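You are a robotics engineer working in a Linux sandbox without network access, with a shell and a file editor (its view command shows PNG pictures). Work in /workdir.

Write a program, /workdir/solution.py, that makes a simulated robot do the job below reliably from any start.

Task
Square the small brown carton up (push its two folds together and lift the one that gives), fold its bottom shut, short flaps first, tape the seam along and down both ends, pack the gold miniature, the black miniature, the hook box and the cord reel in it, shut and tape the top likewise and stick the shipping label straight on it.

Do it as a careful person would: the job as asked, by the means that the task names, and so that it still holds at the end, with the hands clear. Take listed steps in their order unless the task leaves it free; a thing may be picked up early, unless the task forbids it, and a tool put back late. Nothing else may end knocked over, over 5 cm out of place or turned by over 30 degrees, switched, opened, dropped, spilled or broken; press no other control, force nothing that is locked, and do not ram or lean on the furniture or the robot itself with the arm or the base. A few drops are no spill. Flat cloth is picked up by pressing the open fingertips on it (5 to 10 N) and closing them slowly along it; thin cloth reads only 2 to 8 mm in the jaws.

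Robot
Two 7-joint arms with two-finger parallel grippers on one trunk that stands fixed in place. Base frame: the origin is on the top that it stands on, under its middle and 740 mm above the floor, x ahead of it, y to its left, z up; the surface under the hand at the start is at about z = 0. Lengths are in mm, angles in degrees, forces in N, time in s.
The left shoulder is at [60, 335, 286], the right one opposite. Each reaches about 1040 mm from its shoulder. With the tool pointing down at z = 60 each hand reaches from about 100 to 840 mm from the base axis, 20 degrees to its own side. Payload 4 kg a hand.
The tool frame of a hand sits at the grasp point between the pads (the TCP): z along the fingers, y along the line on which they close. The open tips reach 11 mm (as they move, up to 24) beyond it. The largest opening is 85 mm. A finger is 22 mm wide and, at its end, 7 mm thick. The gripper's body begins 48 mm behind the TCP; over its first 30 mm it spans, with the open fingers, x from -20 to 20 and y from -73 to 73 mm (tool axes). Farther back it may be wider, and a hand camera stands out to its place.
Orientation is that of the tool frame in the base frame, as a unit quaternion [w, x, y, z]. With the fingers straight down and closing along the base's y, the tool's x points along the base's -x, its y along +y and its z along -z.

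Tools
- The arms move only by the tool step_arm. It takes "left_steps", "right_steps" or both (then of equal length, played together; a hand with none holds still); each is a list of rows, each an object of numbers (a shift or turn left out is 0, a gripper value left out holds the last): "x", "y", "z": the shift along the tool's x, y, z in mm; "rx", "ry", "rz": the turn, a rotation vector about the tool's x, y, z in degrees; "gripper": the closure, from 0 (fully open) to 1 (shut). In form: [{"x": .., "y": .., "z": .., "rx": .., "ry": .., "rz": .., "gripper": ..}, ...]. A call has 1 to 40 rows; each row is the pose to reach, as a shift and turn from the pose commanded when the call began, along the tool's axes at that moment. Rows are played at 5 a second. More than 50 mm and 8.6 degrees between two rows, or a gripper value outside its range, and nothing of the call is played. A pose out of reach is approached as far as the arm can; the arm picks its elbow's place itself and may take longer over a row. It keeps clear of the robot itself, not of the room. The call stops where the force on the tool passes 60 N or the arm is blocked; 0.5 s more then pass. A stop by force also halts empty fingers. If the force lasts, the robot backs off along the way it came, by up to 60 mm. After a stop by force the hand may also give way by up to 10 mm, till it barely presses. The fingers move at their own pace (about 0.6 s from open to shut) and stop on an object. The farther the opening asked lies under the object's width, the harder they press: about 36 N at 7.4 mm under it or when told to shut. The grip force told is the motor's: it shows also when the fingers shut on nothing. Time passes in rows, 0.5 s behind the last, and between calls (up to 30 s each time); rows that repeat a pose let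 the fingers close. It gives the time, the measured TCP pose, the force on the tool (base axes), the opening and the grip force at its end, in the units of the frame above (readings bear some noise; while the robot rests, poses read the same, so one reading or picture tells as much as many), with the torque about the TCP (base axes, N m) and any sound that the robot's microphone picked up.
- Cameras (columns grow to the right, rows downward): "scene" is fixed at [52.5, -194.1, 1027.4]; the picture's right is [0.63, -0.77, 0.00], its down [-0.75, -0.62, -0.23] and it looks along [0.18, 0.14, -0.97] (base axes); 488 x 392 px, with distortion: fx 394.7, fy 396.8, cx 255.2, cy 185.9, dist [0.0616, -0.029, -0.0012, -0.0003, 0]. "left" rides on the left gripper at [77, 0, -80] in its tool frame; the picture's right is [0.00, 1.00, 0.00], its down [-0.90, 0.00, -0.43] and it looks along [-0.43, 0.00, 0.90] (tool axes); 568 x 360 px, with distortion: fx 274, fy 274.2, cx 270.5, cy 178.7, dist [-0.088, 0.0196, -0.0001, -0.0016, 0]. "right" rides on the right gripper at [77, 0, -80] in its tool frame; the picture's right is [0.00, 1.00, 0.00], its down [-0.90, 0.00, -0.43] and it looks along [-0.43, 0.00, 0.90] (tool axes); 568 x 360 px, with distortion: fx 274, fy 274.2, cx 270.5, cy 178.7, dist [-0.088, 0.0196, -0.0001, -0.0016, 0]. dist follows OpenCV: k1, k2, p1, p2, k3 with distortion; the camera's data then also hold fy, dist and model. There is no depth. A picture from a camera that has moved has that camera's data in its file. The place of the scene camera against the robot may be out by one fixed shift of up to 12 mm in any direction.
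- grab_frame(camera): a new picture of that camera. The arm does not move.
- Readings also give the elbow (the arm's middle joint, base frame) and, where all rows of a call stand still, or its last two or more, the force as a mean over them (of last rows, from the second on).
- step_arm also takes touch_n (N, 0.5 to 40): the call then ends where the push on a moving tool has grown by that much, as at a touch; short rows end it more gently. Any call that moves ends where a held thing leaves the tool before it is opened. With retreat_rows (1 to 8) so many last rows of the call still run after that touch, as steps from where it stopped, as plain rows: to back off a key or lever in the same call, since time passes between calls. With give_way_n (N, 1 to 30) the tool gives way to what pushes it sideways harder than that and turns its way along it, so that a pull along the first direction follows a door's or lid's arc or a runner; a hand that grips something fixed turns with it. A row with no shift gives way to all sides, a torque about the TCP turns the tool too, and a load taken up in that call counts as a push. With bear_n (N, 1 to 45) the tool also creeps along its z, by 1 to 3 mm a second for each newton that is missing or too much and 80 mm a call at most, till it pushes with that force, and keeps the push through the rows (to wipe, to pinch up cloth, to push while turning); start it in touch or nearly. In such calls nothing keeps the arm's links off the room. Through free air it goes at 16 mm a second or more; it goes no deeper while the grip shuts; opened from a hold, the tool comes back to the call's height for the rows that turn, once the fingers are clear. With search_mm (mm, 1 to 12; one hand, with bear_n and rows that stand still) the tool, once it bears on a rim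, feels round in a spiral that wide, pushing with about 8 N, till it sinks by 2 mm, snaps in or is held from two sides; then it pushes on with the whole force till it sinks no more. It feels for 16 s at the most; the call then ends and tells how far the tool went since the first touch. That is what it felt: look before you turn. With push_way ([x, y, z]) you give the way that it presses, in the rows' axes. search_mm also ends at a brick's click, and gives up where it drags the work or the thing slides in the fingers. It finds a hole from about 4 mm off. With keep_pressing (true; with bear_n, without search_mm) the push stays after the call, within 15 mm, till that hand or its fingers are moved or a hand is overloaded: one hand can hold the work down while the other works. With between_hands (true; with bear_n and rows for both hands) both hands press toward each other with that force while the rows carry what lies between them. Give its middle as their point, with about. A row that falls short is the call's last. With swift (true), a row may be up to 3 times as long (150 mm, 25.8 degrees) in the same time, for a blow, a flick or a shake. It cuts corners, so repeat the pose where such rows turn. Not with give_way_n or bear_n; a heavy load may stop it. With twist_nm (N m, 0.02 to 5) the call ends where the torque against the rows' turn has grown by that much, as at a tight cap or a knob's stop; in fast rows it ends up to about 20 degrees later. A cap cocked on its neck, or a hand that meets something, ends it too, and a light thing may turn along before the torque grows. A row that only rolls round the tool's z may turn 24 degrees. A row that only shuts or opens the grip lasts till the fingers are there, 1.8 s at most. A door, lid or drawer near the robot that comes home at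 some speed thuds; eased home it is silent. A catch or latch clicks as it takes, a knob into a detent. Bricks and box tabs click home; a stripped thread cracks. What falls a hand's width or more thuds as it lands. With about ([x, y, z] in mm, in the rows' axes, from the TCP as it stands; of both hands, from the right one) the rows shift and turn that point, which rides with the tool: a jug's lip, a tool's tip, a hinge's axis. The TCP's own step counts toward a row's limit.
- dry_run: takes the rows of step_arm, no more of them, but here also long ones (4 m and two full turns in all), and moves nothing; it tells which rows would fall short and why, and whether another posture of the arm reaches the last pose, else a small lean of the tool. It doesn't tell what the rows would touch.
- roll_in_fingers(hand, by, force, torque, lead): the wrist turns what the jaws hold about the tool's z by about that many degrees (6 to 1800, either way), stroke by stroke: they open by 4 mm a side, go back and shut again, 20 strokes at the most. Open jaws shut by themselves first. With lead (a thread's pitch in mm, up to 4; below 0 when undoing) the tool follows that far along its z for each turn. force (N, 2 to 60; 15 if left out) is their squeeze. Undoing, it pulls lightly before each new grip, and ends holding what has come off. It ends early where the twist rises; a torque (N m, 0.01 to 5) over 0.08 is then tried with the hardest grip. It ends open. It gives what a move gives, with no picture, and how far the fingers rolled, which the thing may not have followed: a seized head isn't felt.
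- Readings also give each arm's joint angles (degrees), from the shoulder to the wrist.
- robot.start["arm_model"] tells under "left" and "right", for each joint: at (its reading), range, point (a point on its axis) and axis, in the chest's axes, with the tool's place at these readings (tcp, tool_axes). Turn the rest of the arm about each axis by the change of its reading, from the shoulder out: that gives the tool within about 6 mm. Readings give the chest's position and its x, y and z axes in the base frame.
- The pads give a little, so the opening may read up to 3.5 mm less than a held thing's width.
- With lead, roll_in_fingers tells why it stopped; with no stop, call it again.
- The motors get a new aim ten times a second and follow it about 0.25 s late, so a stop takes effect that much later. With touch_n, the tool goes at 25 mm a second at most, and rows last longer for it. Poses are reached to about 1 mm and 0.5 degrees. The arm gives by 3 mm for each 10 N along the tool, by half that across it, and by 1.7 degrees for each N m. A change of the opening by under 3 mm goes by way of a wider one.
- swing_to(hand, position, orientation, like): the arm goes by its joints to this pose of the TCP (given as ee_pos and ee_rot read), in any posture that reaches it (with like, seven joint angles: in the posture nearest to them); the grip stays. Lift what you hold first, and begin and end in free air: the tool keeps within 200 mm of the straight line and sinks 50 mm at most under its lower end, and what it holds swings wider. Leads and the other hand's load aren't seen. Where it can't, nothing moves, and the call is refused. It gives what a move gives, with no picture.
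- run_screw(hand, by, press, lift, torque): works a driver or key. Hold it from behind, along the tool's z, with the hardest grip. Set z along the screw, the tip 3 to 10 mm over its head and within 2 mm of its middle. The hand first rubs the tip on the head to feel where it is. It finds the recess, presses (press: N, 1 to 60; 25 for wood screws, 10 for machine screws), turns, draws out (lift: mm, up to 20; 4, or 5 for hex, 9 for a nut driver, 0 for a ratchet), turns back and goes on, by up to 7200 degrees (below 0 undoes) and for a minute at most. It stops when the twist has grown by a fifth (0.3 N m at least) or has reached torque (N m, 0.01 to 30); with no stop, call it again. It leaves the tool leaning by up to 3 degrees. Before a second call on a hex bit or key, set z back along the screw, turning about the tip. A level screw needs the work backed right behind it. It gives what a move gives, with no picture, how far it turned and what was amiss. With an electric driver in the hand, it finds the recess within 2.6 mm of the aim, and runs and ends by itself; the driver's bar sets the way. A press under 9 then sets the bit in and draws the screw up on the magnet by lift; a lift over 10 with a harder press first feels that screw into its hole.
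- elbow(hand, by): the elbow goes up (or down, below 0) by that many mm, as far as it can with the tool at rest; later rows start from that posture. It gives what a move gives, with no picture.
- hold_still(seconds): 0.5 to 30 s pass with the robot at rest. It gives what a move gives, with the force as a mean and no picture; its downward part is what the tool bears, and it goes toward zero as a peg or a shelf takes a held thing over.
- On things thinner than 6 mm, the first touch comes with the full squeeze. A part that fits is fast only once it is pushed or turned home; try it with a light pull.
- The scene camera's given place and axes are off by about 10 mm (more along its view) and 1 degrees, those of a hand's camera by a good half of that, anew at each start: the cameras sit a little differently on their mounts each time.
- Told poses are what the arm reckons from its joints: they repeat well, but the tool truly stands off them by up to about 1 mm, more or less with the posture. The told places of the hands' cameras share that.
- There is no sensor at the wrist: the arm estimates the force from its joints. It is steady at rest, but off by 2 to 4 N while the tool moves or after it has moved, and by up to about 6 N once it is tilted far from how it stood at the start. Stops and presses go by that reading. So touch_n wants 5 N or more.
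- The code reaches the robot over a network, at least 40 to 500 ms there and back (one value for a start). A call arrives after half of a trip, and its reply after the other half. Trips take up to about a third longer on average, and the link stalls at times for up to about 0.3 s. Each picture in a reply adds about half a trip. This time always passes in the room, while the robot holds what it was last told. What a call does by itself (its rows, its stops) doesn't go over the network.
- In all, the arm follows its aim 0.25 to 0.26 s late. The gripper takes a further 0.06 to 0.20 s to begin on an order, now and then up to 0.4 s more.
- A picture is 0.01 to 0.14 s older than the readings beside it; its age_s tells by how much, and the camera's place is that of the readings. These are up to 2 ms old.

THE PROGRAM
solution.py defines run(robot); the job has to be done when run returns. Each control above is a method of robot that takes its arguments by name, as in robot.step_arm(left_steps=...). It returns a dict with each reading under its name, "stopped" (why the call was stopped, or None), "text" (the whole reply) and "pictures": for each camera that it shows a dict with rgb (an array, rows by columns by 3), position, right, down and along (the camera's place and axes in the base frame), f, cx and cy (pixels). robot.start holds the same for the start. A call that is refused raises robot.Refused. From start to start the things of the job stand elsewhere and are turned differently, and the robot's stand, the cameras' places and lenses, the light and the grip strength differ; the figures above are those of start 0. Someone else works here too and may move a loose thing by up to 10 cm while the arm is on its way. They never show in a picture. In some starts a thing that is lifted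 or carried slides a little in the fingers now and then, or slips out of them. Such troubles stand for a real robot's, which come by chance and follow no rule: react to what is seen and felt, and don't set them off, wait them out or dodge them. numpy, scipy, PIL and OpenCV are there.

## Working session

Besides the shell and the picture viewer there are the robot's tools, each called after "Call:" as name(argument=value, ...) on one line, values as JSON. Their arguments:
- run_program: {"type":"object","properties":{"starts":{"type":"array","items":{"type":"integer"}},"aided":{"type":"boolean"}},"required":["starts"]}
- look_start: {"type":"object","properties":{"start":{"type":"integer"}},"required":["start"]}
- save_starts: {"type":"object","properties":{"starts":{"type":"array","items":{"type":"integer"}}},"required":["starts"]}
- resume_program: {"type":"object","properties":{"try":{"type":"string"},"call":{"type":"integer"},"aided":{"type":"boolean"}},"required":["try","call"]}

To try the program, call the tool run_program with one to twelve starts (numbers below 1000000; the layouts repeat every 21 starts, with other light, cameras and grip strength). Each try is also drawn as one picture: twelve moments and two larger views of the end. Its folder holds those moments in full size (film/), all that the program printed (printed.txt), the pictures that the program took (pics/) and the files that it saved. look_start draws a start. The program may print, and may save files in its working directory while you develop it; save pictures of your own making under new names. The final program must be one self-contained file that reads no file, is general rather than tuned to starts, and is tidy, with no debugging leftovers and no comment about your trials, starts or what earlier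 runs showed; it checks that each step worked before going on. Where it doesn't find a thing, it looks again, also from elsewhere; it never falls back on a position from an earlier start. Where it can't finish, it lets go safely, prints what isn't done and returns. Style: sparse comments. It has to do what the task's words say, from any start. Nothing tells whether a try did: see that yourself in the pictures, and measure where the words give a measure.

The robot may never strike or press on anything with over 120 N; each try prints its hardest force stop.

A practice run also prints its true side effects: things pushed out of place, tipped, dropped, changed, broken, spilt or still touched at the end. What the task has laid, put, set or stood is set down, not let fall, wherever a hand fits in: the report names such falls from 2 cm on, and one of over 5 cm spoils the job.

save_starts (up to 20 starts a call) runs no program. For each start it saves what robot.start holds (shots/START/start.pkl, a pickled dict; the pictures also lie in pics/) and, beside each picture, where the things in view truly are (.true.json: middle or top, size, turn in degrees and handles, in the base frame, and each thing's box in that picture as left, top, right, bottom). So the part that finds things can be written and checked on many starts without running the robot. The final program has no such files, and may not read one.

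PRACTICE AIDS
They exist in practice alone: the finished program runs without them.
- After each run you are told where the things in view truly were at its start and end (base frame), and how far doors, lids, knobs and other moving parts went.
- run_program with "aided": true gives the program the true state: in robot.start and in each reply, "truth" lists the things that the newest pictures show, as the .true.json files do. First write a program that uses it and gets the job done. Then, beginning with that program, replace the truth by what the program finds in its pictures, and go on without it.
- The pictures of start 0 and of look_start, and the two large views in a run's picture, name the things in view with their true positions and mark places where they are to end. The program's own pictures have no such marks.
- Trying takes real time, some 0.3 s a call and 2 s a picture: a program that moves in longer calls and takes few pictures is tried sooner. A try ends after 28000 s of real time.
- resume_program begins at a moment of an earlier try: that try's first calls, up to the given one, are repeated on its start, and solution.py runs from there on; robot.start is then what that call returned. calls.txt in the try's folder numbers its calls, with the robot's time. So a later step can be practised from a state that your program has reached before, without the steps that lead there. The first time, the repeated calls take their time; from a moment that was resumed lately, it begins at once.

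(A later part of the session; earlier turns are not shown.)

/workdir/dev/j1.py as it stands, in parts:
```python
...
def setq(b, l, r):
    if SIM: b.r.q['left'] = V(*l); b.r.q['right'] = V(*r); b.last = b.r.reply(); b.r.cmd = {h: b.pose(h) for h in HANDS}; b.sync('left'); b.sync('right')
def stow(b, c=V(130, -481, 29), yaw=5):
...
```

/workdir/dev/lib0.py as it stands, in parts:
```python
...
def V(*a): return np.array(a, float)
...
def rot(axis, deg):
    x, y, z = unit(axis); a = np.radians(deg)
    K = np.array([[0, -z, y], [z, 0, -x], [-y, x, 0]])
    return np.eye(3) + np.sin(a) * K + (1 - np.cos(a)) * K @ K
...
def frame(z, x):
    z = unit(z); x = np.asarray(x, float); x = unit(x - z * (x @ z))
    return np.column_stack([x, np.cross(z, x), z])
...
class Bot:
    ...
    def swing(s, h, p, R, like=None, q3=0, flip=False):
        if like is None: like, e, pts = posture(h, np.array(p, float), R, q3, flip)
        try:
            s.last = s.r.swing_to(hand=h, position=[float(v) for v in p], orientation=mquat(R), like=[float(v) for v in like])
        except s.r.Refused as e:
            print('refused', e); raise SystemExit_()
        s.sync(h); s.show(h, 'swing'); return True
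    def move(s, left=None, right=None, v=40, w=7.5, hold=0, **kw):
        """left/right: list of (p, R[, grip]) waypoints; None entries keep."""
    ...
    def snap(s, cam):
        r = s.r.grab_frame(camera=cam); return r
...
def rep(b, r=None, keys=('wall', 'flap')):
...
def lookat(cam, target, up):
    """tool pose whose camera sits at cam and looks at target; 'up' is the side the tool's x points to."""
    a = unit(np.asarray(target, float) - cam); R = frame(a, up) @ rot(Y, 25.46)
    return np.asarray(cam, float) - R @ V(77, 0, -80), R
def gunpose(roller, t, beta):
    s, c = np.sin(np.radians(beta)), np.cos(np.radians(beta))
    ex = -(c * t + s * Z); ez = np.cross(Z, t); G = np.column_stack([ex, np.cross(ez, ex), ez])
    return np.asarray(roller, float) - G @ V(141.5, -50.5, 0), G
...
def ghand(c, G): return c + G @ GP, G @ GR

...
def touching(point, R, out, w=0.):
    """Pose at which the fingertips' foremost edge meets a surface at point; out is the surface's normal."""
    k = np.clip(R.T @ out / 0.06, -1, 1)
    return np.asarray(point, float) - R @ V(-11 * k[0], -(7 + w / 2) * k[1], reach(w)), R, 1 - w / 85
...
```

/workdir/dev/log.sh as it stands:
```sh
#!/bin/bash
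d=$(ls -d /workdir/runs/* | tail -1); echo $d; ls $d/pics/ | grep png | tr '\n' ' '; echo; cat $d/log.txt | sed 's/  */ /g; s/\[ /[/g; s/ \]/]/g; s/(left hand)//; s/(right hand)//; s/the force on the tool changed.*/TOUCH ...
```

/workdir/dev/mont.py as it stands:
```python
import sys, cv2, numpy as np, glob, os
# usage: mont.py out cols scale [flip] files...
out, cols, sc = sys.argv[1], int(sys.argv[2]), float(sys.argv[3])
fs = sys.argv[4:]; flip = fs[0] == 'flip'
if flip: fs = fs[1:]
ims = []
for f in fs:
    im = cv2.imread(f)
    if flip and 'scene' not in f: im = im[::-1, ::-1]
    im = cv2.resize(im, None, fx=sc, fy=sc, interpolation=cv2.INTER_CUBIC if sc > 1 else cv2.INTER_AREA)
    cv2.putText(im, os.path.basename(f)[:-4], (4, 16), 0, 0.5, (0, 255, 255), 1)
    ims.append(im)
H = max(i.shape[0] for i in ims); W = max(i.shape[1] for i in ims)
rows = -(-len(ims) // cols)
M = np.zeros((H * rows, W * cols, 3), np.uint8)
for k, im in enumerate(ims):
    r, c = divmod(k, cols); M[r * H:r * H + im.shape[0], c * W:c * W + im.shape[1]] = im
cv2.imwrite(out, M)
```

Call:
resume_program(try="027_start8", call=104, aided=true)

```text
start 8: the program ran to its end; ended at 261 s after 5 calls; force stops 0; side effects: parcel gun is still touched; picture: runs/028_start8/film.png
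truly, at the start (base frame, mm): gold miniature middle [143.0, 219.0, 51.0], turned 89.0 degrees; small brown carton inside top [70.0, -71.0, 99.0], turned -90.0 degrees; black miniature middle [208.0, 217.0, 51.0], turned 89.0 degrees; hook box middle [356.0, 213.0, 24.0], turned 89.0 degrees; cord reel middle [277.0, 215.0, 30.0], turned 89.0 degrees; shipping label middle [339.0, -346.0, 75.0], turned -90.0 degrees; carton leaflet middle [540.0, -166.0, 133.0], turned -90.0 degrees; label feeder middle [365.0, -346.0, 38.0], turned -90.0 degrees; small brown carton front top flap middle [214.0, -71.0, 2.0], turned to 0.0 degrees (shut 90.0, open 0.0); small brown carton left top flap middle [210.0, -56.0, 9.0], turned to 0.0 degrees (shut 90.0, open 0.0); small brown carton back top flap middle [214.0, -261.0, 12.0], turned to 0.0 degrees (shut 90.0, open 0.0); order board middle [253.0, 216.0, 6.0], turned 89.0 degrees; blue team shirt middle [654.0, 221.0, 31.0], its own corners (two of the hem, then the upper outer ends) [[686.0, 232.0, 9.0], [660.0, 239.0, 1.0], [596.0, 307.0, 1.0], [681.0, 121.0, 2.0]], the middle of its top edge [610.0, 204.0, 2.0], 21% lying open; small brown carton left wall middle [115.0, -56.0, 9.0], turned to 2.0 degrees (shut 90.0, open 0.0); small brown carton back wall middle [115.0, -261.0, 12.0], turned to 178.0 degrees (shut 90.0, open 0.0)
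truly, at the end (base frame, mm): small brown carton middle [337.0, -83.0, 147.0], turned 89.0 degrees; gold miniature middle [143.0, 219.0, 51.0], turned 89.0 degrees; small brown carton inside top [240.0, -81.0, 191.0], turned 89.0 degrees; black miniature middle [208.0, 217.0, 51.0], turned 89.0 degrees; hook box middle [356.0, 213.0, 24.0], turned 89.0 degrees; cord reel middle [277.0, 215.0, 30.0], turned 89.0 degrees; shipping label middle [339.0, -346.0, 75.0], turned -90.0 degrees; red tape gun middle [235.0, -290.0, 368.0], turned 85.0 degrees; small brown carton right bottom flap middle [241.0, -16.0, 193.0], turned to 90.0 degrees (shut 90.0, open 0.0); small brown carton right wall middle [242.0, 33.0, 147.0], turned to 88.9 degrees (shut 90.0, open 0.0); small brown carton back bottom flap middle [192.0, -77.0, 197.0], turned to 90.2 degrees (shut 90.0, open 0.0); small brown carton front bottom flap middle [289.0, -82.0, 197.0], turned to 90.2 degrees (shut 90.0, open 0.0); small brown carton back wall middle [144.0, -76.0, 147.0], turned to 91.1 degrees (shut 90.0, open 0.0); small brown carton right top flap middle [243.0, 32.0, 52.0], turned to 0.5 degrees (shut 90.0, open 0.0); small brown carton left bottom flap middle [240.0, -143.0, 193.0], turned to 90.0 degrees (shut 90.0, open 0.0); small brown carton left wall middle [238.0, -191.0, 147.0], turned to 88.9 degrees (shut 90.0, open 0.0)
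truly, parts that move: small brown carton front top flap turns from 90 (shut) to 0 (open) degrees: 0 at the start, 0 to 0 on the way, 0 at the end; small brown carton left top flap turns from 90 (shut) to 0 (open) degrees: 0 at the start, 0 to 0 on the way, 0 at the end; small brown carton back top flap turns from 90 (shut) to 0 (open) degrees: 0 at the start, 0 to 2.7 on the way, 1.7 at the end; small brown carton left wall turns from 90 (shut) to 0 (open) degrees: 2 at the start, 2 to 88.9 on the way, 88.9 at the end; small brown carton back wall turns from 90 (shut) to 0 (open) degrees: 178 at the start, 91.1 to 178 on the way, 91.1 at the end; small brown carton right bottom flap turns from 90 (shut) to 0 (open) degrees: 90 at the start, 90 to 90 on the way, 90 at the end; small brown carton right wall turns from 90 (shut) to 0 (open) degrees: 88.8 at the start, 88.8 to 88.9 on the way, 88.9 at the end; small brown carton left bottom flap turns from 90 (shut) to 0 (open) degrees: 90 at the start, 90 to 90 on the way, 90 at the end
```

```bash
cd /workdir; bash dev/log.sh; d=$(ls -d runs/* | tail -1)/pics; python3 dev/mont.py a.png 2 1.4 $(ls $d/*.png | tail -2)
```

```text
/workdir/runs/028_start8
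142_scene.png 145_left.png 147_scene.png 
 257.6 move l p [213.6 122.9 337.7] d [-0.7 -0.9 -6.1] F [-0.8 -0.6 0.5] w 85.1 q [55 -17 13 117 -10 68 -130] 
 259.1 swing l p [240.8 81.6 277.1] d [0. 0. 0.] F [-1.2 -1.2 0.8] w 85.1 q [38 -6 -2 121 -16 55 -122] 
 261.2 move r p [233.7 -322.4 408.3] d [0.4 24.8 -24.9] F [-0.7 0.7 -3.3] w 21.8 q [-58 50 -101 91 2 118 -48] 
SHORT t of reach, approached as far as the arm can: row 2 (row 2: joint 6 at its end (1 is at the shoulder); short by 7.0 mm and 0.0 degrees)
right joints allow a turn about the tool's z of: [140.0, -230.0]
chest position: [-0.1, -0.0, 285.9]
chest axes: [[1.0, 0.0, 0.0], [0.0, 1.0, 0.0], [0.0, 0.0, 1.0]]
ABORT
```

View /workdir/a.png

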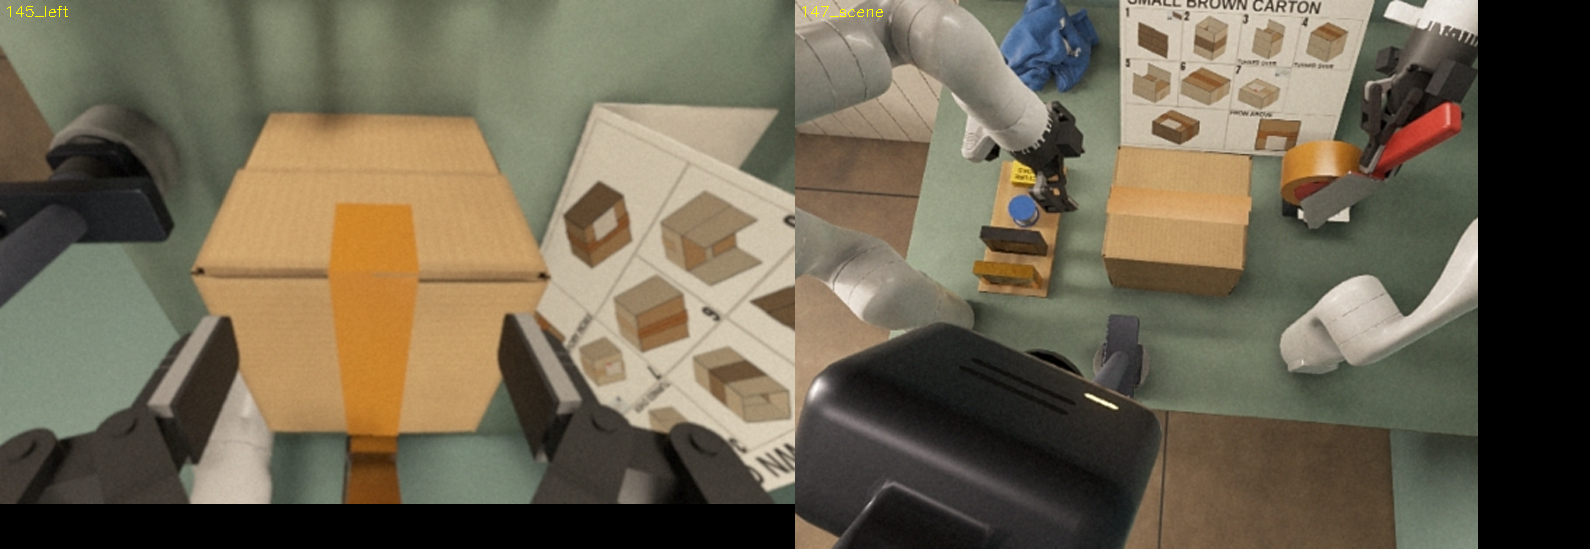

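```bash
cd /workdir; tail -6 runs/028_start8/calls.txt; cat dev/lib0.py dev/j1.py > solution.py; cat >> solution.py <<'EOF'
def job(robot, b):
    c = V(241, -81, 0)
    setq(b, [38,-6,-2,121,-16,55,-122], [-38,19,-43,97,-9,113,-2])
    stow(b)
    b.swing('right', *lookat(c + V(0, -260, 330), c + V(0, -110, 170), -Y - Z))
    b.snap('right')
EOF
```

```text
104 255.7 s grab_frame
105 257.6 s step_arm
106 259.1 s swing_to
107 259.2 s grab_frame
108 261.2 s step_arm
109 261.2 s grab_frame
```

Call:
resume_program(try="028_start8", call=107, aided=true)

```text
start 8: the program ran to its end; ended at 292 s after 9 calls; force stops 0; side effects: none; picture: runs/029_start8/film.png
truly, at the start (base frame, mm): gold miniature middle [143.0, 219.0, 51.0], turned 89.0 degrees; small brown carton inside top [70.0, -71.0, 99.0], turned -90.0 degrees; black miniature middle [208.0, 217.0, 51.0], turned 89.0 degrees; hook box middle [356.0, 213.0, 24.0], turned 89.0 degrees; cord reel middle [277.0, 215.0, 30.0], turned 89.0 degrees; shipping label middle [339.0, -346.0, 75.0], turned -90.0 degrees; carton leaflet middle [540.0, -166.0, 133.0], turned -90.0 degrees; label feeder middle [365.0, -346.0, 38.0], turned -90.0 degrees; small brown carton front top flap middle [214.0, -71.0, 2.0], turned to 0.0 degrees (shut 90.0, open 0.0); small brown carton left top flap middle [210.0, -56.0, 9.0], turned to 0.0 degrees (shut 90.0, open 0.0); small brown carton back top flap middle [214.0, -261.0, 12.0], turned to 0.0 degrees (shut 90.0, open 0.0); order board middle [253.0, 216.0, 6.0], turned 89.0 degrees; blue team shirt middle [654.0, 221.0, 31.0], its own corners (two of the hem, then the upper outer ends) [[686.0, 232.0, 9.0], [660.0, 239.0, 1.0], [596.0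, 307.0, 1.0], [681.0, 121.0, 2.0]], the middle of its top edge [610.0, 204.0, 2.0], 21% lying open; small brown carton left wall middle [115.0, -56.0, 9.0], turned to 2.0 degrees (shut 90.0, open 0.0); small brown carton back wall middle [115.0, -261.0, 12.0], turned to 178.0 degrees (shut 90.0, open 0.0)
truly, at the end (base frame, mm): small brown carton middle [337.0, -83.0, 147.0], turned 89.0 degrees; gold miniature middle [143.0, 219.0, 51.0], turned 89.0 degrees; small brown carton inside top [240.0, -81.0, 191.0], turned 89.0 degrees; black miniature middle [208.0, 217.0, 51.0], turned 89.0 degrees; hook box middle [356.0, 213.0, 24.0], turned 89.0 degrees; cord reel middle [277.0, 215.0, 30.0], turned 89.0 degrees; shipping label middle [339.0, -346.0, 75.0], turned -90.0 degrees; small brown carton right bottom flap middle [241.0, -16.0, 193.0], turned to 90.0 degrees (shut 90.0, open 0.0); small brown carton left bottom flap middle [240.0, -143.0, 193.0], turned to 90.0 degrees (shut 90.0, open 0.0); small brown carton right wall middle [242.0, 33.0, 147.0], turned to 88.9 degrees (shut 90.0, open 0.0); small brown carton left wall middle [238.0, -191.0, 147.0], turned to 88.9 degrees (shut 90.0, open 0.0); small brown carton back bottom flap middle [192.0, -77.0, 197.0], turned to 90.2 degrees (shut 90.0, open 0.0); small brown carton front bottom flap middle [289.0, -82.0, 197.0], turned to 90.2 degrees (shut 90.0, open 0.0); small brown carton back wall middle [144.0, -76.0, 147.0], turned to 91.1 degrees (shut 90.0, open 0.0); small brown carton right top flap middle [243.0, 32.0, 52.0], turned to 0.5 degrees (shut 90.0, open 0.0); small brown carton left top flap middle [238.0, -191.0, 52.0], turned to 0.1 degrees (shut 90.0, open 0.0)
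truly, parts that move: small brown carton front top flap turns from 90 (shut) to 0 (open) degrees: 0 at the start, 0 to 1.4 on the way, 1.4 at the end; small brown carton left top flap turns from 90 (shut) to 0 (open) degrees: 0 at the start, 0 to 0.1 on the way, 0.1 at the end; small brown carton back top flap turns from 90 (shut) to 0 (open) degrees: 0 at the start, 0 to 1.8 on the way, 1.8 at the end; small brown carton left wall turns from 90 (shut) to 0 (open) degrees: 2 at the start, 2 to 88.9 on the way, 88.9 at the end; small brown carton back wall turns from 90 (shut) to 0 (open) degrees: 178 at the start, 91.1 to 178 on the way, 91.1 at the end; small brown carton back bottom flap turns from 90 (shut) to 0 (open) degrees: 90.2 at the start, 90.2 to 90.2 on the way, 90.2 at the end; small brown carton right bottom flap turns from 90 (shut) to 0 (open) degrees: 90 at the start, 90 to 90 on the way, 90 at the end; small brown carton right wall turns from 90 (shut) to 0 (open) degrees: 88.9 at the start, 88.9 to 88.9 on the way, 88.9 at the end
```

```bash
cd /workdir; bash dev/log.sh; d=$(ls -d runs/* | tail -1)/pics; python3 dev/mont.py a.png 2 1.4 $(ls $d/*.png | tail -1)
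```

```text
/workdir/runs/029_start8
146_left.png 157_right.png 
== stow
 261.9 swing r p [249.7 -450.4 330.5] d [0. 0. 0.] F [0.4 0.7 -4.1] w 21.8 q [-32 -11 1 112 0 80 33] 
 270.1 swing r p [79.6 -502.7 188.9] d [0. 0. 0.] F [0.4 -0.7 -3.7] w 21.8 q [-162 21 -32 134 -22 63 150] 
 271.8 move r p [79.4 -501.5 49.2] d [-0.3 1. 0.2] F [0.7 -0.3 -2.8] w 21.8 q [-155 49 -26 138 -19 32 156] 
 273.6 move r p [80.3 -501.8 29.1] d [0.6 0.7 0.1] F [1.1 0.7 -2.6] w 21.8 q [-155 54 -25 138 -18 28 157] 
 275.4 move r p [80.3 -501.8 29.] d [0.6 0.7 0.] F [0.6 -1. 0.6] w 55.9 q [-155 54 -25 138 -18 28 157] 
 277.3 move r p [79.7 -502.6 189.5] d [0. -0.1 0.5] F [1.3 -0.5 -0.8] w 55.9 q [-162 21 -32 134 -22 63 150] 
 285.4 swing r p [249.9 -449.9 330.2] d [0. 0. 0.] F [-0.4 -0.6 -0.8] w 55.9 q [-32 -12 0 112 0 79 33] 
 291.8 swing r p [240.9 -243.1 277.1] d [0. 0. 0.] F [0.4 0.4 0.4] w 55.5 q [-6 -15 -2 128 -19 70 -79] 
```

View /workdir/a.png

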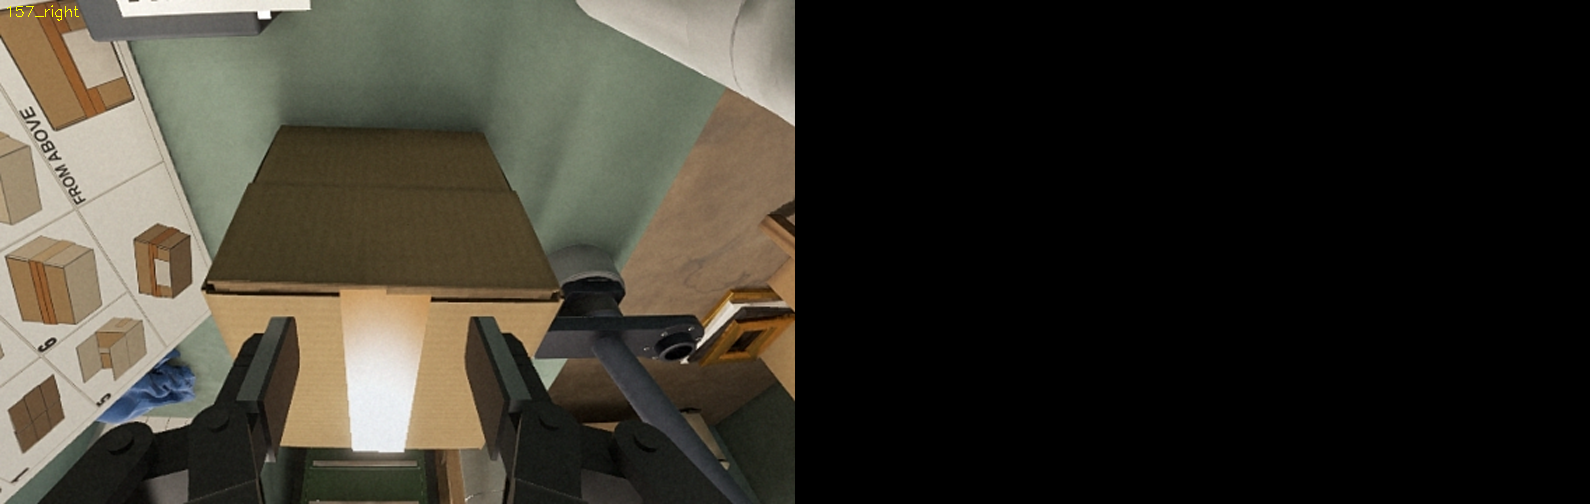

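```bash
cd /workdir; python3 -c "
import cv2,numpy as np
a=cv2.imread('runs/029_start8/pics/157_right.png')[160:260,200:350]
b=cv2.imread('runs/027_start8/pics/132_scene.png')[100:200,280:430]
c=cv2.imread('runs/027_start8/pics/139_scene.png')[100:200,280:430]
d=cv2.imread('runs/026_start8/pics/121_scene.png')[90:190,270:420]
f=lambda i:cv2.resize(i,None,fx=5,fy=5,interpolation=cv2.INTER_CUBIC)
cv2.imwrite('a.png',np.vstack([np.hstack([f(a),f(d)]),np.hstack([f(b),f(c)])]))
"; ls runs/027_start8/film; ls runs/*/pics | grep -c png
```

```text
00_215s.png
01_215s.png
02_226s.png
03_226s.png
04_242s.png
05_242s.png
06_246s.png
07_246s.png
08_256s.png
09_256s.png
10_256s.png
11_256s.png
176
```

View /workdir/a.png

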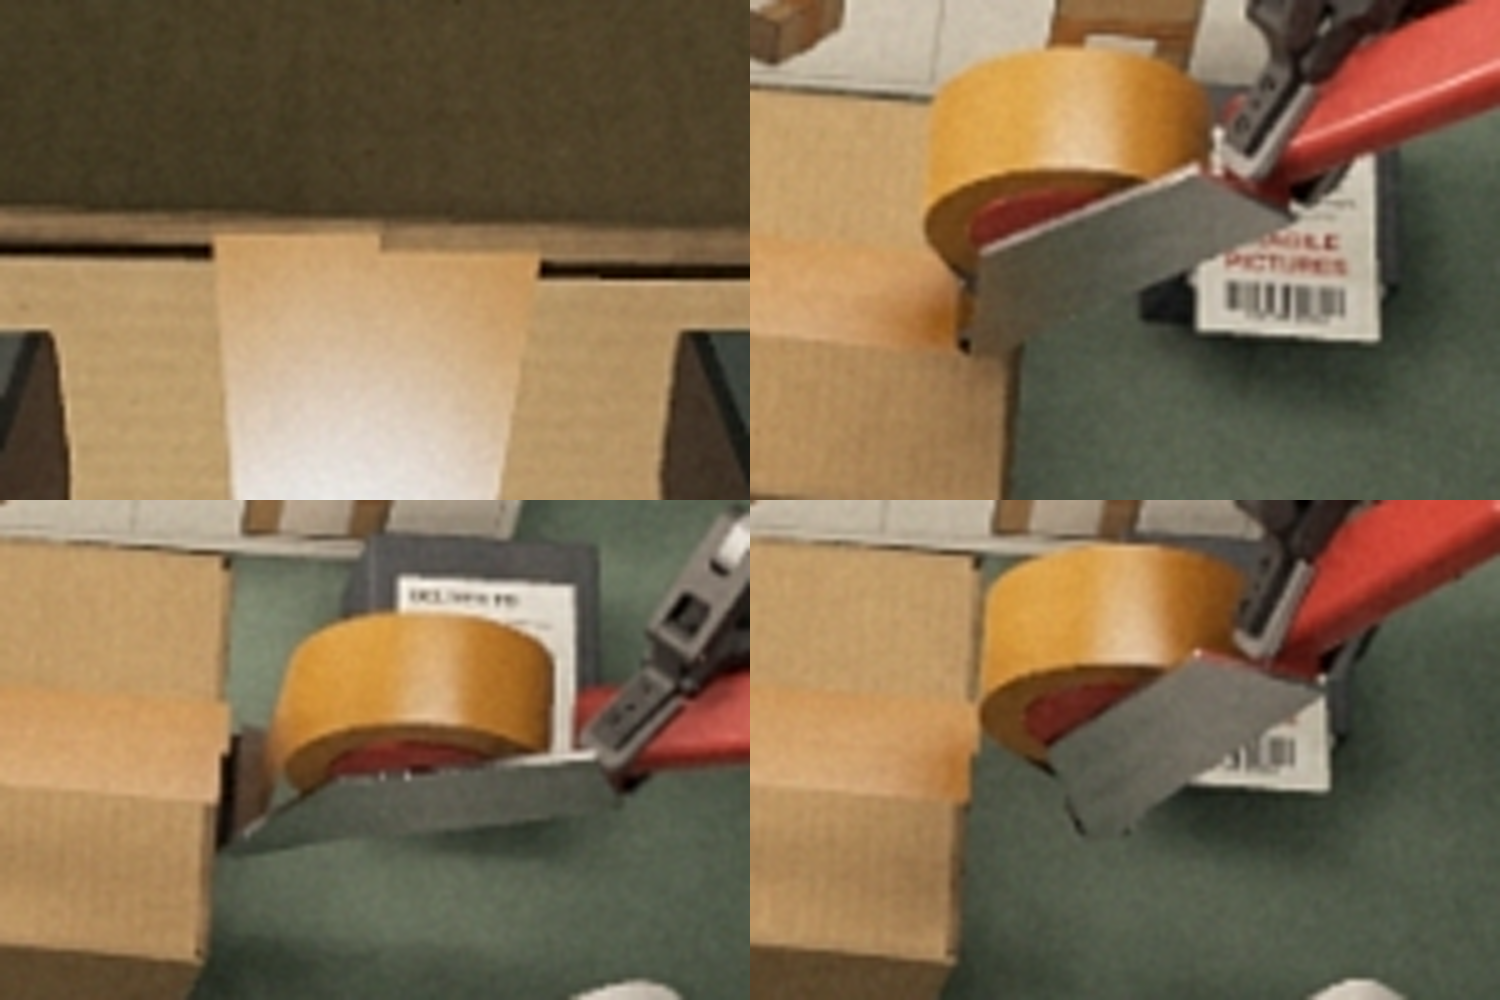

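```bash
cd /workdir; cat dev/lib0.py dev/j1.py > solution.py; cat >> solution.py <<'EOF'
def job(robot, b):
    c = V(239, -83, 0); t = rot(Z, -1.5) @ -Y
    setq(b, [97,-31,-11,138,29,59,-74], [-42,21,-44,98,-18,112,7])
    g = lambda a, z, be: ghand(*gunpose(c + t * a + (199 + z) * Z, t, be))
    b.cmd['right'] = g(95, 7, 55)
    R = frame(-Z - 0.3 * Y, Y)
    P = c + V(-55, 60, 199)
    b.swing('left', *touching(P + 90 * Z, R, Z)[:2])
    b.move(left=[touching(P + 40 * Z, R, Z), touching(P + 10 * Z, R, Z)], v=15)
    b.move(left=touching(P - 9 * Z, R, Z), v=4, hold=2)
    b.move(right=g(100, 7, 30), w=4, hold=1)
    for a in np.radians([0, 30, 60, 90]):
        b.move(right=g(109 + 8 * np.sin(a), -1 + 8 * np.cos(a), 25), v=4, hold=1)
    b.move(right=g(116, -10, 25), v=4, hold=1)
    b.move(right=g(115, -25, 25), v=5, hold=1)
    b.move(right=g(115, -55, 25), v=5, hold=1); rep(b)
    for be in (40, 50, 60):
        b.move(right=g(116 + max(0, be - 50) * 0.45, -55, be), w=3, hold=1)
    b.move(right=g(150, -55, 60), v=5, hold=1)
    b.move(right=g(170, -20, 60), v=8, hold=1)
    p, R = b.cmd['left']; b.move(left=[(p + 40 * Z, R, 0), (p + V(30, 150, 120), R)])
    b.swing('right', V(250, -450, 330), frame(-Z, X))
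    b.swing('left', *lookat(c + V(0, -190, 360), c + V(0, -110, 170), -Y - Z))
    b.snap('left')
EOF
python3 dev/sim.py solution.py 8 | tail -4
```

```text
  32.0   r[-45,22,-41,98,-9,113,11]
  33.9   l[56,-17,13,117,-9,68,-131]
  36.9  swing r[-33,-12,0,112,0,79,33]
  45.4  swing l[71,34,0,65,-1,79,19]
```

Call:
resume_program(try="026_start8", call=90, aided=true)

```text
start 8: the program ran to its end; ended at 269 s after 20 calls; force stops 0; side effects: parcel gun is still touched; picture: runs/030_start8/film.png
truly, at the start (base frame, mm): gold miniature middle [143.0, 219.0, 51.0], turned 89.0 degrees; small brown carton inside top [70.0, -71.0, 99.0], turned -90.0 degrees; black miniature middle [208.0, 217.0, 51.0], turned 89.0 degrees; hook box middle [356.0, 213.0, 24.0], turned 89.0 degrees; cord reel middle [277.0, 215.0, 30.0], turned 89.0 degrees; shipping label middle [339.0, -346.0, 75.0], turned -90.0 degrees; carton leaflet middle [540.0, -166.0, 133.0], turned -90.0 degrees; label feeder middle [365.0, -346.0, 38.0], turned -90.0 degrees; small brown carton front top flap middle [214.0, -71.0, 2.0], turned to 0.0 degrees (shut 90.0, open 0.0); small brown carton left top flap middle [210.0, -56.0, 9.0], turned to 0.0 degrees (shut 90.0, open 0.0); small brown carton back top flap middle [214.0, -261.0, 12.0], turned to 0.0 degrees (shut 90.0, open 0.0); order board middle [253.0, 216.0, 6.0], turned 89.0 degrees; blue team shirt middle [654.0, 221.0, 31.0], its own corners (two of the hem, then the upper outer ends) [[686.0, 232.0, 9.0], [660.0, 239.0, 1.0], [596.0, 307.0, 1.0], [681.0, 121.0, 2.0]], the middle of its top edge [610.0, 204.0, 2.0], 21% lying open; small brown carton left wall middle [115.0, -56.0, 9.0], turned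 to 2.0 degrees (shut 90.0, open 0.0); small brown carton back wall middle [115.0, -261.0, 12.0], turned to 178.0 degrees (shut 90.0, open 0.0)
truly, at the end (base frame, mm): small brown carton middle [338.0, -79.0, 147.0], turned 90.0 degrees; gold miniature middle [143.0, 219.0, 51.0], turned 89.0 degrees; small brown carton inside top [241.0, -78.0, 191.0], turned 90.0 degrees; black miniature middle [208.0, 217.0, 51.0], turned 89.0 degrees; hook box middle [356.0, 213.0, 24.0], turned 89.0 degrees; cord reel middle [277.0, 215.0, 30.0], turned 89.0 degrees; shipping label middle [339.0, -346.0, 75.0], turned -90.0 degrees; red tape gun middle [294.0, -433.0, 294.0], turned 0.0 degrees; small brown carton left bottom flap middle [242.0, -140.0, 193.0], turned to 90.0 degrees (shut 90.0, open 0.0); small brown carton left wall middle [241.0, -188.0, 147.0], turned to 89.0 degrees (shut 90.0, open 0.0); small brown carton front bottom flap middle [290.0, -78.0, 197.0], turned to 90.2 degrees (shut 90.0, open 0.0); small brown carton back bottom flap middle [193.0, -75.0, 197.0], turned to 90.2 degrees (shut 90.0, open 0.0); small brown carton back wall middle [144.0, -75.0, 147.0], turned to 91.0 degrees (shut 90.0, open 0.0); small brown carton right bottom flap middle [241.0, -13.0, 193.0], turned to 90.0 degrees (shut 90.0, open 0.0); small brown carton left top flap middle [241.0, -188.0, 52.0], turned to 0.1 degrees (shut 90.0, open 0.0); small brown carton right wall middle [241.0, 35.0, 147.0], turned to 89.0 degrees (shut 90.0, open 0.0)
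truly, parts that move: small brown carton front top flap turns from 90 (shut) to 0 (open) degrees: 0 at the start, 0 to 0 on the way, 0 at the end; small brown carton left top flap turns from 90 (shut) to 0 (open) degrees: 0 at the start, 0 to 0.1 on the way, 0.1 at the end; small brown carton back top flap turns from 90 (shut) to 0 (open) degrees: 0 at the start, 0 to 2.7 on the way, 1.8 at the end; small brown carton left wall turns from 90 (shut) to 0 (open) degrees: 2 at the start, 2 to 89 on the way, 89 at the end; small brown carton back wall turns from 90 (shut) to 0 (open) degrees: 178 at the start, 91 to 178 on the way, 91 at the end; small brown carton right bottom flap turns from 90 (shut) to 0 (open) degrees: 90 at the start, 90 to 90 on the way, 90 at the end; small brown carton right wall turns from 90 (shut) to 0 (open) degrees: 88.8 at the start, 88.8 to 89 on the way, 89 at the end; small brown carton left bottom flap turns from 90 (shut) to 0 (open) degrees: 90 at the start, 90 to 90 on the way, 90 at the end
```

```bash
cd /workdir; bash dev/log.sh 100; d=$(ls -d runs/* | tail -1)/pics; python3 dev/mont.py a.png 1 1.4 $(ls $d/*.png | tail -1)
```

```text
/workdir/runs/030_start8
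125_right.png 148_left.png 
 231.0 swing l p [184.5 -26.5 315.1] d [0. 0. 0.] F [-1. 0.5 1.7] w 85.1 q [65 0 0 108 -8 58 -152] 
 232.8 move l p [183.4 -27.5 235.4] d [-0.6 -0.9 0.3] F [0. -2. 3.4] w 0.0 q [64 4 -1 119 -11 41 -14
 234.8 move l p [184.2 -27.3 223.7] d [0.2 -0.7 7.6] F [-2.8 3.9 18.6] w 0.0 q [64 5 -1 121 -11 39 -
 236.9 move r p [232.4 -332.9 333.4] d [-0. 0.8 1.6] F [-0.7 0. 1.9] w 21.8 q [-56 37 -44 103 -12 11
 238.9 move r p [231.7 -352.6 319.8] d [-0.2 0.5 1.7] F [-1.9 -2.3 1.3] w 21.8 q [-59 42 -44 102 -10
 240.1 move r p [232.1 -357. 318.9] d [0.3 0.1 1.8] F [-2.5 -2.7 1.4] w 21.8 q [-59 42 -44 102 -10 1
 241.2 move r p [231.8 -361.8 315.7] d [0.1 -1.8 1.6] F [-2.4 -5.4 1.3] w 21.8 q [-59 42 -43 101 -9 
 242.4 move r p [232.2 -363.4 313.4] d [0.5 -2.3 3.3] F [-2.4 -7.7 6.] w 21.8 q [-59 43 -43 101 -9 1
 243.8 move r p [231.9 -366. 308.4] d [0.2 -5.9 7.3] F [-3.9 -19.8 17.2] w 21.8 q [-59 44 -43 101 -8
 245.3 move r p [231.7 -366.8 294.2] d [-0.1 -7.7 8.1] F [-3.8 -26.2 20.2] w 25.5 q [-59 46 -42 102 
 247.3 move r p [230.4 -358.8 261.2] d [-1.4 0.3 5.1] F [-3.5 -1.3 8.3] w 35.9 q [-58 50 -42 104 -6 
 T bB=90 bT=2 bW=91 body [339.0, -78.0, 146.0] yaw 90.0 tilt 90 fB=90 in [242.0, -78.0, 191.0] 90.0 
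 249.1 move r p [232.5 -324.8 297.6] d [-0.1 0.8 3.6] F [-2. -1.9 7.6] w 38.1 q [-53 36 -43 105 -9 1
 250.6 move r p [233.5 -297.4 317.6] d [0.1 0.2 3.8] F [-2.3 -1. 7.2] w 38.9 q [-47 29 -43 105 -11 1
 252.2 move r p [234.5 -269.9 331.8] d [0.4 1.3 3.5] F [-3.4 -0.4 7.4] w 36.6 q [-41 23 -43 104 -13 
 254.2 move r p [234.3 -299. 331.2] d [1. 1.7 2.9] F [-1.3 -0.1 6.7] w 36.6 q [-44 24 -42 103 -10 10
 256.2 move r p [232.4 -320.6 364.2] d [-0.4 0.1 0.9] F [-1.7 -0.5 -4.6] w 21.8 q [-46 22 -42 98 -8 
 258.0 move l p [213.2 123.6 335.2] d [-0.8 0.2 -0.9] F [-2.3 -0.4 -0.2] w 85.1 q [56 -17 13 117 -10
 260.7 swing r p [249.3 -450. 330.7] d [0. 0. 0.] F [0.1 0.6 -4.] w 21.8 q [-33 -12 0 112 0 80 33] 
 268.9 swing l p [238.8 -199.6 276.] d [0. 0. 0.] F [0.7 -0.2 1.3] w 85.1 q [69 34 -3 65 1 78 18] 
```

View /workdir/a.png

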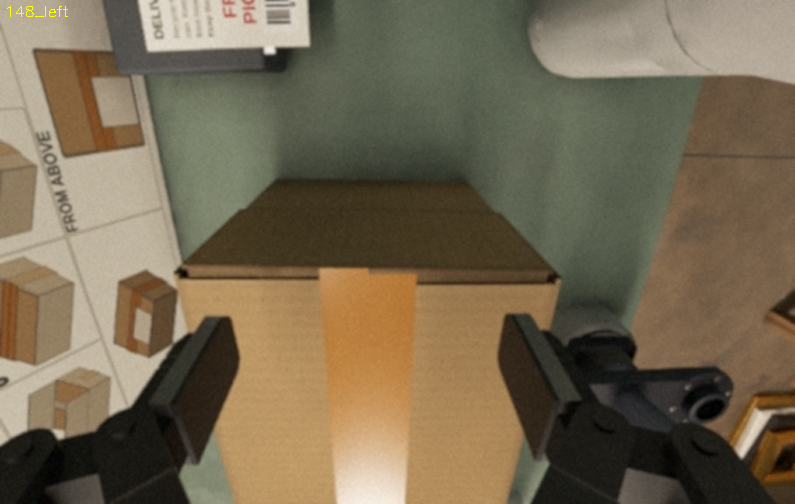

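```bash
cd /workdir; sed -n '/^9[0-9] /p' runs/030_start8/calls.txt | head -6; cat dev/lib0.py dev/j1.py > solution.py; cat >> solution.py <<'EOF'
def job(robot, b):
    c = V(239, -83, 0); t = rot(Z, -1.5) @ -Y
    setq(b, [64,5,-1,121,-11,39,-147], [-56,37,-44,103,-12,110,30])
    g = lambda a, z, be: ghand(*gunpose(c + t * a + (199 + z) * Z, t, be))
    b.cmd['right'] = g(100, 7, 30)
    b.cmd['left'] = b.cmd['left'][0] - 7.6 * Z, b.cmd['left'][1]
    b.move(right=g(106, 8, 15), v=4, hold=1)
    for a in np.radians([0, 30, 60, 90]):
        b.move(right=g(112 + 11 * np.sin(a), -3 + 11 * np.cos(a), 10), v=4, hold=1)
    b.move(right=g(123, -12, 10), v=4, hold=1)
    b.move(right=g(121, -16, 10), v=4, hold=1)
    b.move(right=g(119, -20, 10), v=4, hold=1)
    b.move(right=g(119, -35, 10), v=5, hold=1)
    b.move(right=g(119, -55, 10), v=5, hold=1); rep(b)
    b.move(right=g(140, -55, 10), v=5, hold=1)
    b.move(right=g(170, -55, 10), v=8, hold=1)
    b.snap('scene')
    p, R = b.cmd['left']; b.move(left=[(p + 40 * Z, R, 0), (p + V(30, 150, 120), R)])
    b.swing('left', *lookat(c + V(0, -160, 400), c + V(0, -120, 170), -Y - Z))
    b.snap('left')
EOF
python3 dev/sim.py solution.py 8 | tail -8
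```

```text
90 226.4 s grab_frame
91 231.0 s swing_to
92 232.8 s step_arm
93 234.8 s step_arm
94 236.9 s step_arm
95 238.9 s step_arm
  12.5   r[-62,59,-42,101,-4,109,44] r.elbow/rwall=-6
  13.8   r[-62,59,-42,101,-4,108,44] r.elbow/rwall=-7
  15.3   r[-61,61,-41,101,-2,106,45] r.elbow/rwall=-12
  17.0   r[-61,63,-40,101,-1,105,45] r.elbow/rwall=-18
  18.9   r[-62,63,-40,98,1,108,46] r.elbow/rwall=-23
  20.6   r[-64,64,-39,94,3,112,48] r.elbow/rwall=-30
  22.5   l[56,-18,13,116,-9,70,-131]
  31.3  swing l[68,23,0,80,-7,62,25]
```

Call:
resume_program(try="030_start8", call=94, aided=true)

```text
start 8: the program ran to its end; ended at 267 s after 16 calls; force stops 0; side effects: parcel gun is still touched; picture: runs/031_start8/film.png
truly, at the start (base frame, mm): gold miniature middle [143.0, 219.0, 51.0], turned 89.0 degrees; small brown carton inside top [70.0, -71.0, 99.0], turned -90.0 degrees; black miniature middle [208.0, 217.0, 51.0], turned 89.0 degrees; hook box middle [356.0, 213.0, 24.0], turned 89.0 degrees; cord reel middle [277.0, 215.0, 30.0], turned 89.0 degrees; shipping label middle [339.0, -346.0, 75.0], turned -90.0 degrees; carton leaflet middle [540.0, -166.0, 133.0], turned -90.0 degrees; label feeder middle [365.0, -346.0, 38.0], turned -90.0 degrees; small brown carton front top flap middle [214.0, -71.0, 2.0], turned to 0.0 degrees (shut 90.0, open 0.0); small brown carton left top flap middle [210.0, -56.0, 9.0], turned to 0.0 degrees (shut 90.0, open 0.0); small brown carton back top flap middle [214.0, -261.0, 12.0], turned to 0.0 degrees (shut 90.0, open 0.0); order board middle [253.0, 216.0, 6.0], turned 89.0 degrees; blue team shirt middle [654.0, 221.0, 31.0], its own corners (two of the hem, then the upper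 outer ends) [[686.0, 232.0, 9.0], [660.0, 239.0, 1.0], [596.0, 307.0, 1.0], [681.0, 121.0, 2.0]], the middle of its top edge [610.0, 204.0, 2.0], 21% lying open; small brown carton left wall middle [115.0, -56.0, 9.0], turned to 2.0 degrees (shut 90.0, open 0.0); small brown carton back wall middle [115.0, -261.0, 12.0], turned to 178.0 degrees (shut 90.0, open 0.0)
truly, at the end (base frame, mm): small brown carton middle [337.0, -85.0, 147.0], turned 89.0 degrees; gold miniature middle [143.0, 219.0, 51.0], turned 89.0 degrees; small brown carton inside top [240.0, -83.0, 191.0], turned 89.0 degrees; black miniature middle [208.0, 217.0, 51.0], turned 89.0 degrees; hook box middle [356.0, 213.0, 24.0], turned 89.0 degrees; cord reel middle [277.0, 215.0, 30.0], turned 89.0 degrees; shipping label middle [339.0, -346.0, 75.0], turned -90.0 degrees; red tape gun middle [231.0, -383.0, 219.0], turned 88.0 degrees; small brown carton left bottom flap middle [239.0, -145.0, 193.0], turned to 90.0 degrees (shut 90.0, open 0.0); small brown carton left wall middle [237.0, -193.0, 147.0], turned to 88.9 degrees (shut 90.0, open 0.0); small brown carton front bottom flap middle [289.0, -84.0, 197.0], turned to 90.2 degrees (shut 90.0, open 0.0); small brown carton back bottom flap middle [191.0, -78.0, 197.0], turned to 90.2 degrees (shut 90.0, open 0.0); small brown carton right bottom flap middle [241.0, -17.0, 193.0], turned to 90.0 degrees (shut 90.0, open 0.0); small brown carton back wall middle [143.0, -77.0, 147.0], turned to 91.1 degrees (shut 90.0, open 0.0); label feeder middle [365.0, -346.0, 38.0], turned -90.0 degrees; small brown carton left top flap middle [237.0, -193.0, 52.0], turned to 0.1 degrees (shut 90.0, open 0.0)
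truly, parts that move: small brown carton front top flap turns from 90 (shut) to 0 (open) degrees: 0 at the start, 0 to 0 on the way, 0 at the end; small brown carton left top flap turns from 90 (shut) to 0 (open) degrees: 0 at the start, 0 to 0.1 on the way, 0.1 at the end; small brown carton back top flap turns from 90 (shut) to 0 (open) degrees: 0 at the start, 0 to 2.7 on the way, 1.8 at the end; small brown carton left wall turns from 90 (shut) to 0 (open) degrees: 2 at the start, 2 to 88.9 on the way, 88.9 at the end; small brown carton back wall turns from 90 (shut) to 0 (open) degrees: 178 at the start, 91.1 to 178 on the way, 91.1 at the end; small brown carton right bottom flap turns from 90 (shut) to 0 (open) degrees: 90 at the start, 90 to 90 on the way, 90 at the end; small brown carton right wall turns from 90 (shut) to 0 (open) degrees: 88.8 at the start, 88.8 to 88.9 on the way, 88.9 at the end; small brown carton left bottom flap turns from 90 (shut) to 0 (open) degrees: 90 at the start, 90 to 90 on the way, 90 at the end
```

```bash
cd /workdir; bash dev/log.sh 80; d=$(ls -d runs/* | tail -1)/pics; python3 dev/mont.py a.png 2 1.4 $(ls $d/*.png | tail -2)
```

```text
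/workdir/runs/031_start8
144_scene.png 147_left.png 
 240.5 move r p [231.5 -366.6 291.2] d [-0.1 0.5 1.8] F [-1.3 -0.9 -0.3] w 21.8 
 242.5 move r p [230.7 -380. 275.5] d [-0.5 -0.4 1.9] F [-2.5 -2.4 -0.8] w 21.8 
 243.6 move r p [230.7 -385.1 272.7] d [-0.4 0. 0.6] F [-2.4 -1.3 -2.] w 21.8 q 
 244.8 move r p [230.1 -388.6 269.4] d [-0.9 0.6 1.3] F [-2.2 -1.6 -2.7] w 21.8 
 246.1 move r p [230.3 -390.7 264.] d [-0.6 -0.1 1.4] F [-2.3 -1.5 -1.9] w 21.8 
 247.4 move r p [230.5 -391.6 255.1] d [-0.4 -1. 1.5] F [-2.8 -4.6 -1.7] w 21.8 
 248.6 move r p [230.2 -390.6 251.] d [-0.8 -2. 1.4] F [-2.3 -7.7 -2.2] w 21.8 q
 249.8 move r p [231.1 -389.5 246.8] d [0.1 -2.9 1.2] F [-1.3 -9.7 -2.9] w 21.8 
 251.1 move r p [230.7 -389.6 231.5] d [-0.3 -3. 0.9] F [-2.7 -10.5 -1.5] w 21.8
 252.7 move r p [230.3 -389.7 211.2] d [-0.7 -3.1 0.6] F [-1.6 -9.3 -2.6] w 21.8
 T bB=90 bT=2 bW=91 body [337.0, -85.0, 146.0] yaw 89.0 tilt 90 fB=90 in [241.0,
 254.5 move r p [230.1 -407.8 211.2] d [-0.4 -0.2 0.6] F [-2.2 -0.8 -2.3] w 21.8
 256.1 move r p [228.6 -437.2 211.8] d [-1.1 0.4 1.2] F [-1.7 -1.7 -3.7] w 21.8 
 257.9 move l p [213.8 122.7 337.2] d [-0.7 0.1 1.1] F [-1.9 -0.9 0.9] w 85.1 q 
 266.5 swing l p [238.8 -190.5 302.4] d [0. 0. 0.] F [-1.5 -1.7 3.5] w 85.1 q [6
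```

View /workdir/a.png

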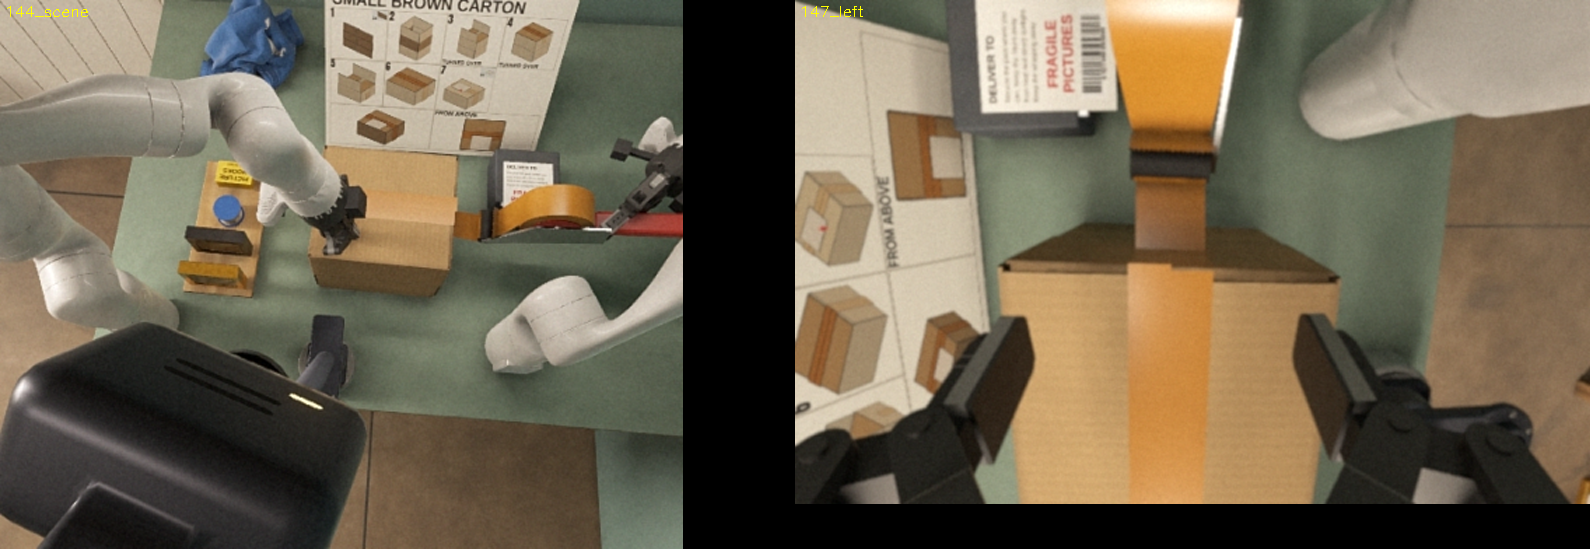

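```bash
cd /workdir; sed -n '/^\(9[4-9]\|1[01][0-9]\) /p' runs/031_start8/calls.txt | tr '\n' ';'; cat dev/lib0.py dev/j1.py > solution.py; cat >> solution.py <<'EOF'
def job(robot, b):
    c = V(239, -83, 0); t = rot(Z, -1.5) @ -Y
    g = lambda a, z, be: ghand(*gunpose(c + t * a + (199 + z) * Z, t, be))
    b.cmd['right'] = g(121, -16, 10)
    b.cmd['left'] = b.cmd['left'][0] - 7.6 * Z, b.cmd['left'][1]
    b.move(right=g(119, -20, 10), v=4, hold=1)
    b.move(right=g(119, -22, 22), w=3, hold=1)
    b.move(right=g(119, -55, 22), v=5, hold=1); rep(b)
    b.move(right=g(120, -55, 35), w=3, hold=1)
    b.move(right=g(120, -55, 45), w=3, hold=1)
    b.move(right=g(150, -55, 45), v=5, hold=1)
    b.move(right=g(190, -55, 15), v=8, hold=1)
    p, R = b.cmd['left']; b.move(left=[(p + 40 * Z, R, 0), (p + V(30, 150, 120), R)])
    b.swing('left', *lookat(c + V(0, -200, 400), c + V(0, -120, 170), -Y - Z))
    b.snap('left')
EOF
```

```text
94 236.9 s step_arm;95 240.5 s step_arm;96 242.5 s step_arm;97 243.6 s step_arm;98 244.8 s step_arm;99 246.1 s step_arm;100 247.4 s step_arm;101 248.6 s step_arm;102 249.8 s step_arm;103 251.1 s step_arm;104 252.7 s step_arm;105 254.5 s step_arm;106 256.1 s step_arm;107 256.1 s grab_frame;108 257.9 s step_arm;109 266.5 s swing_to;110 266.5 s grab_frame;
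```

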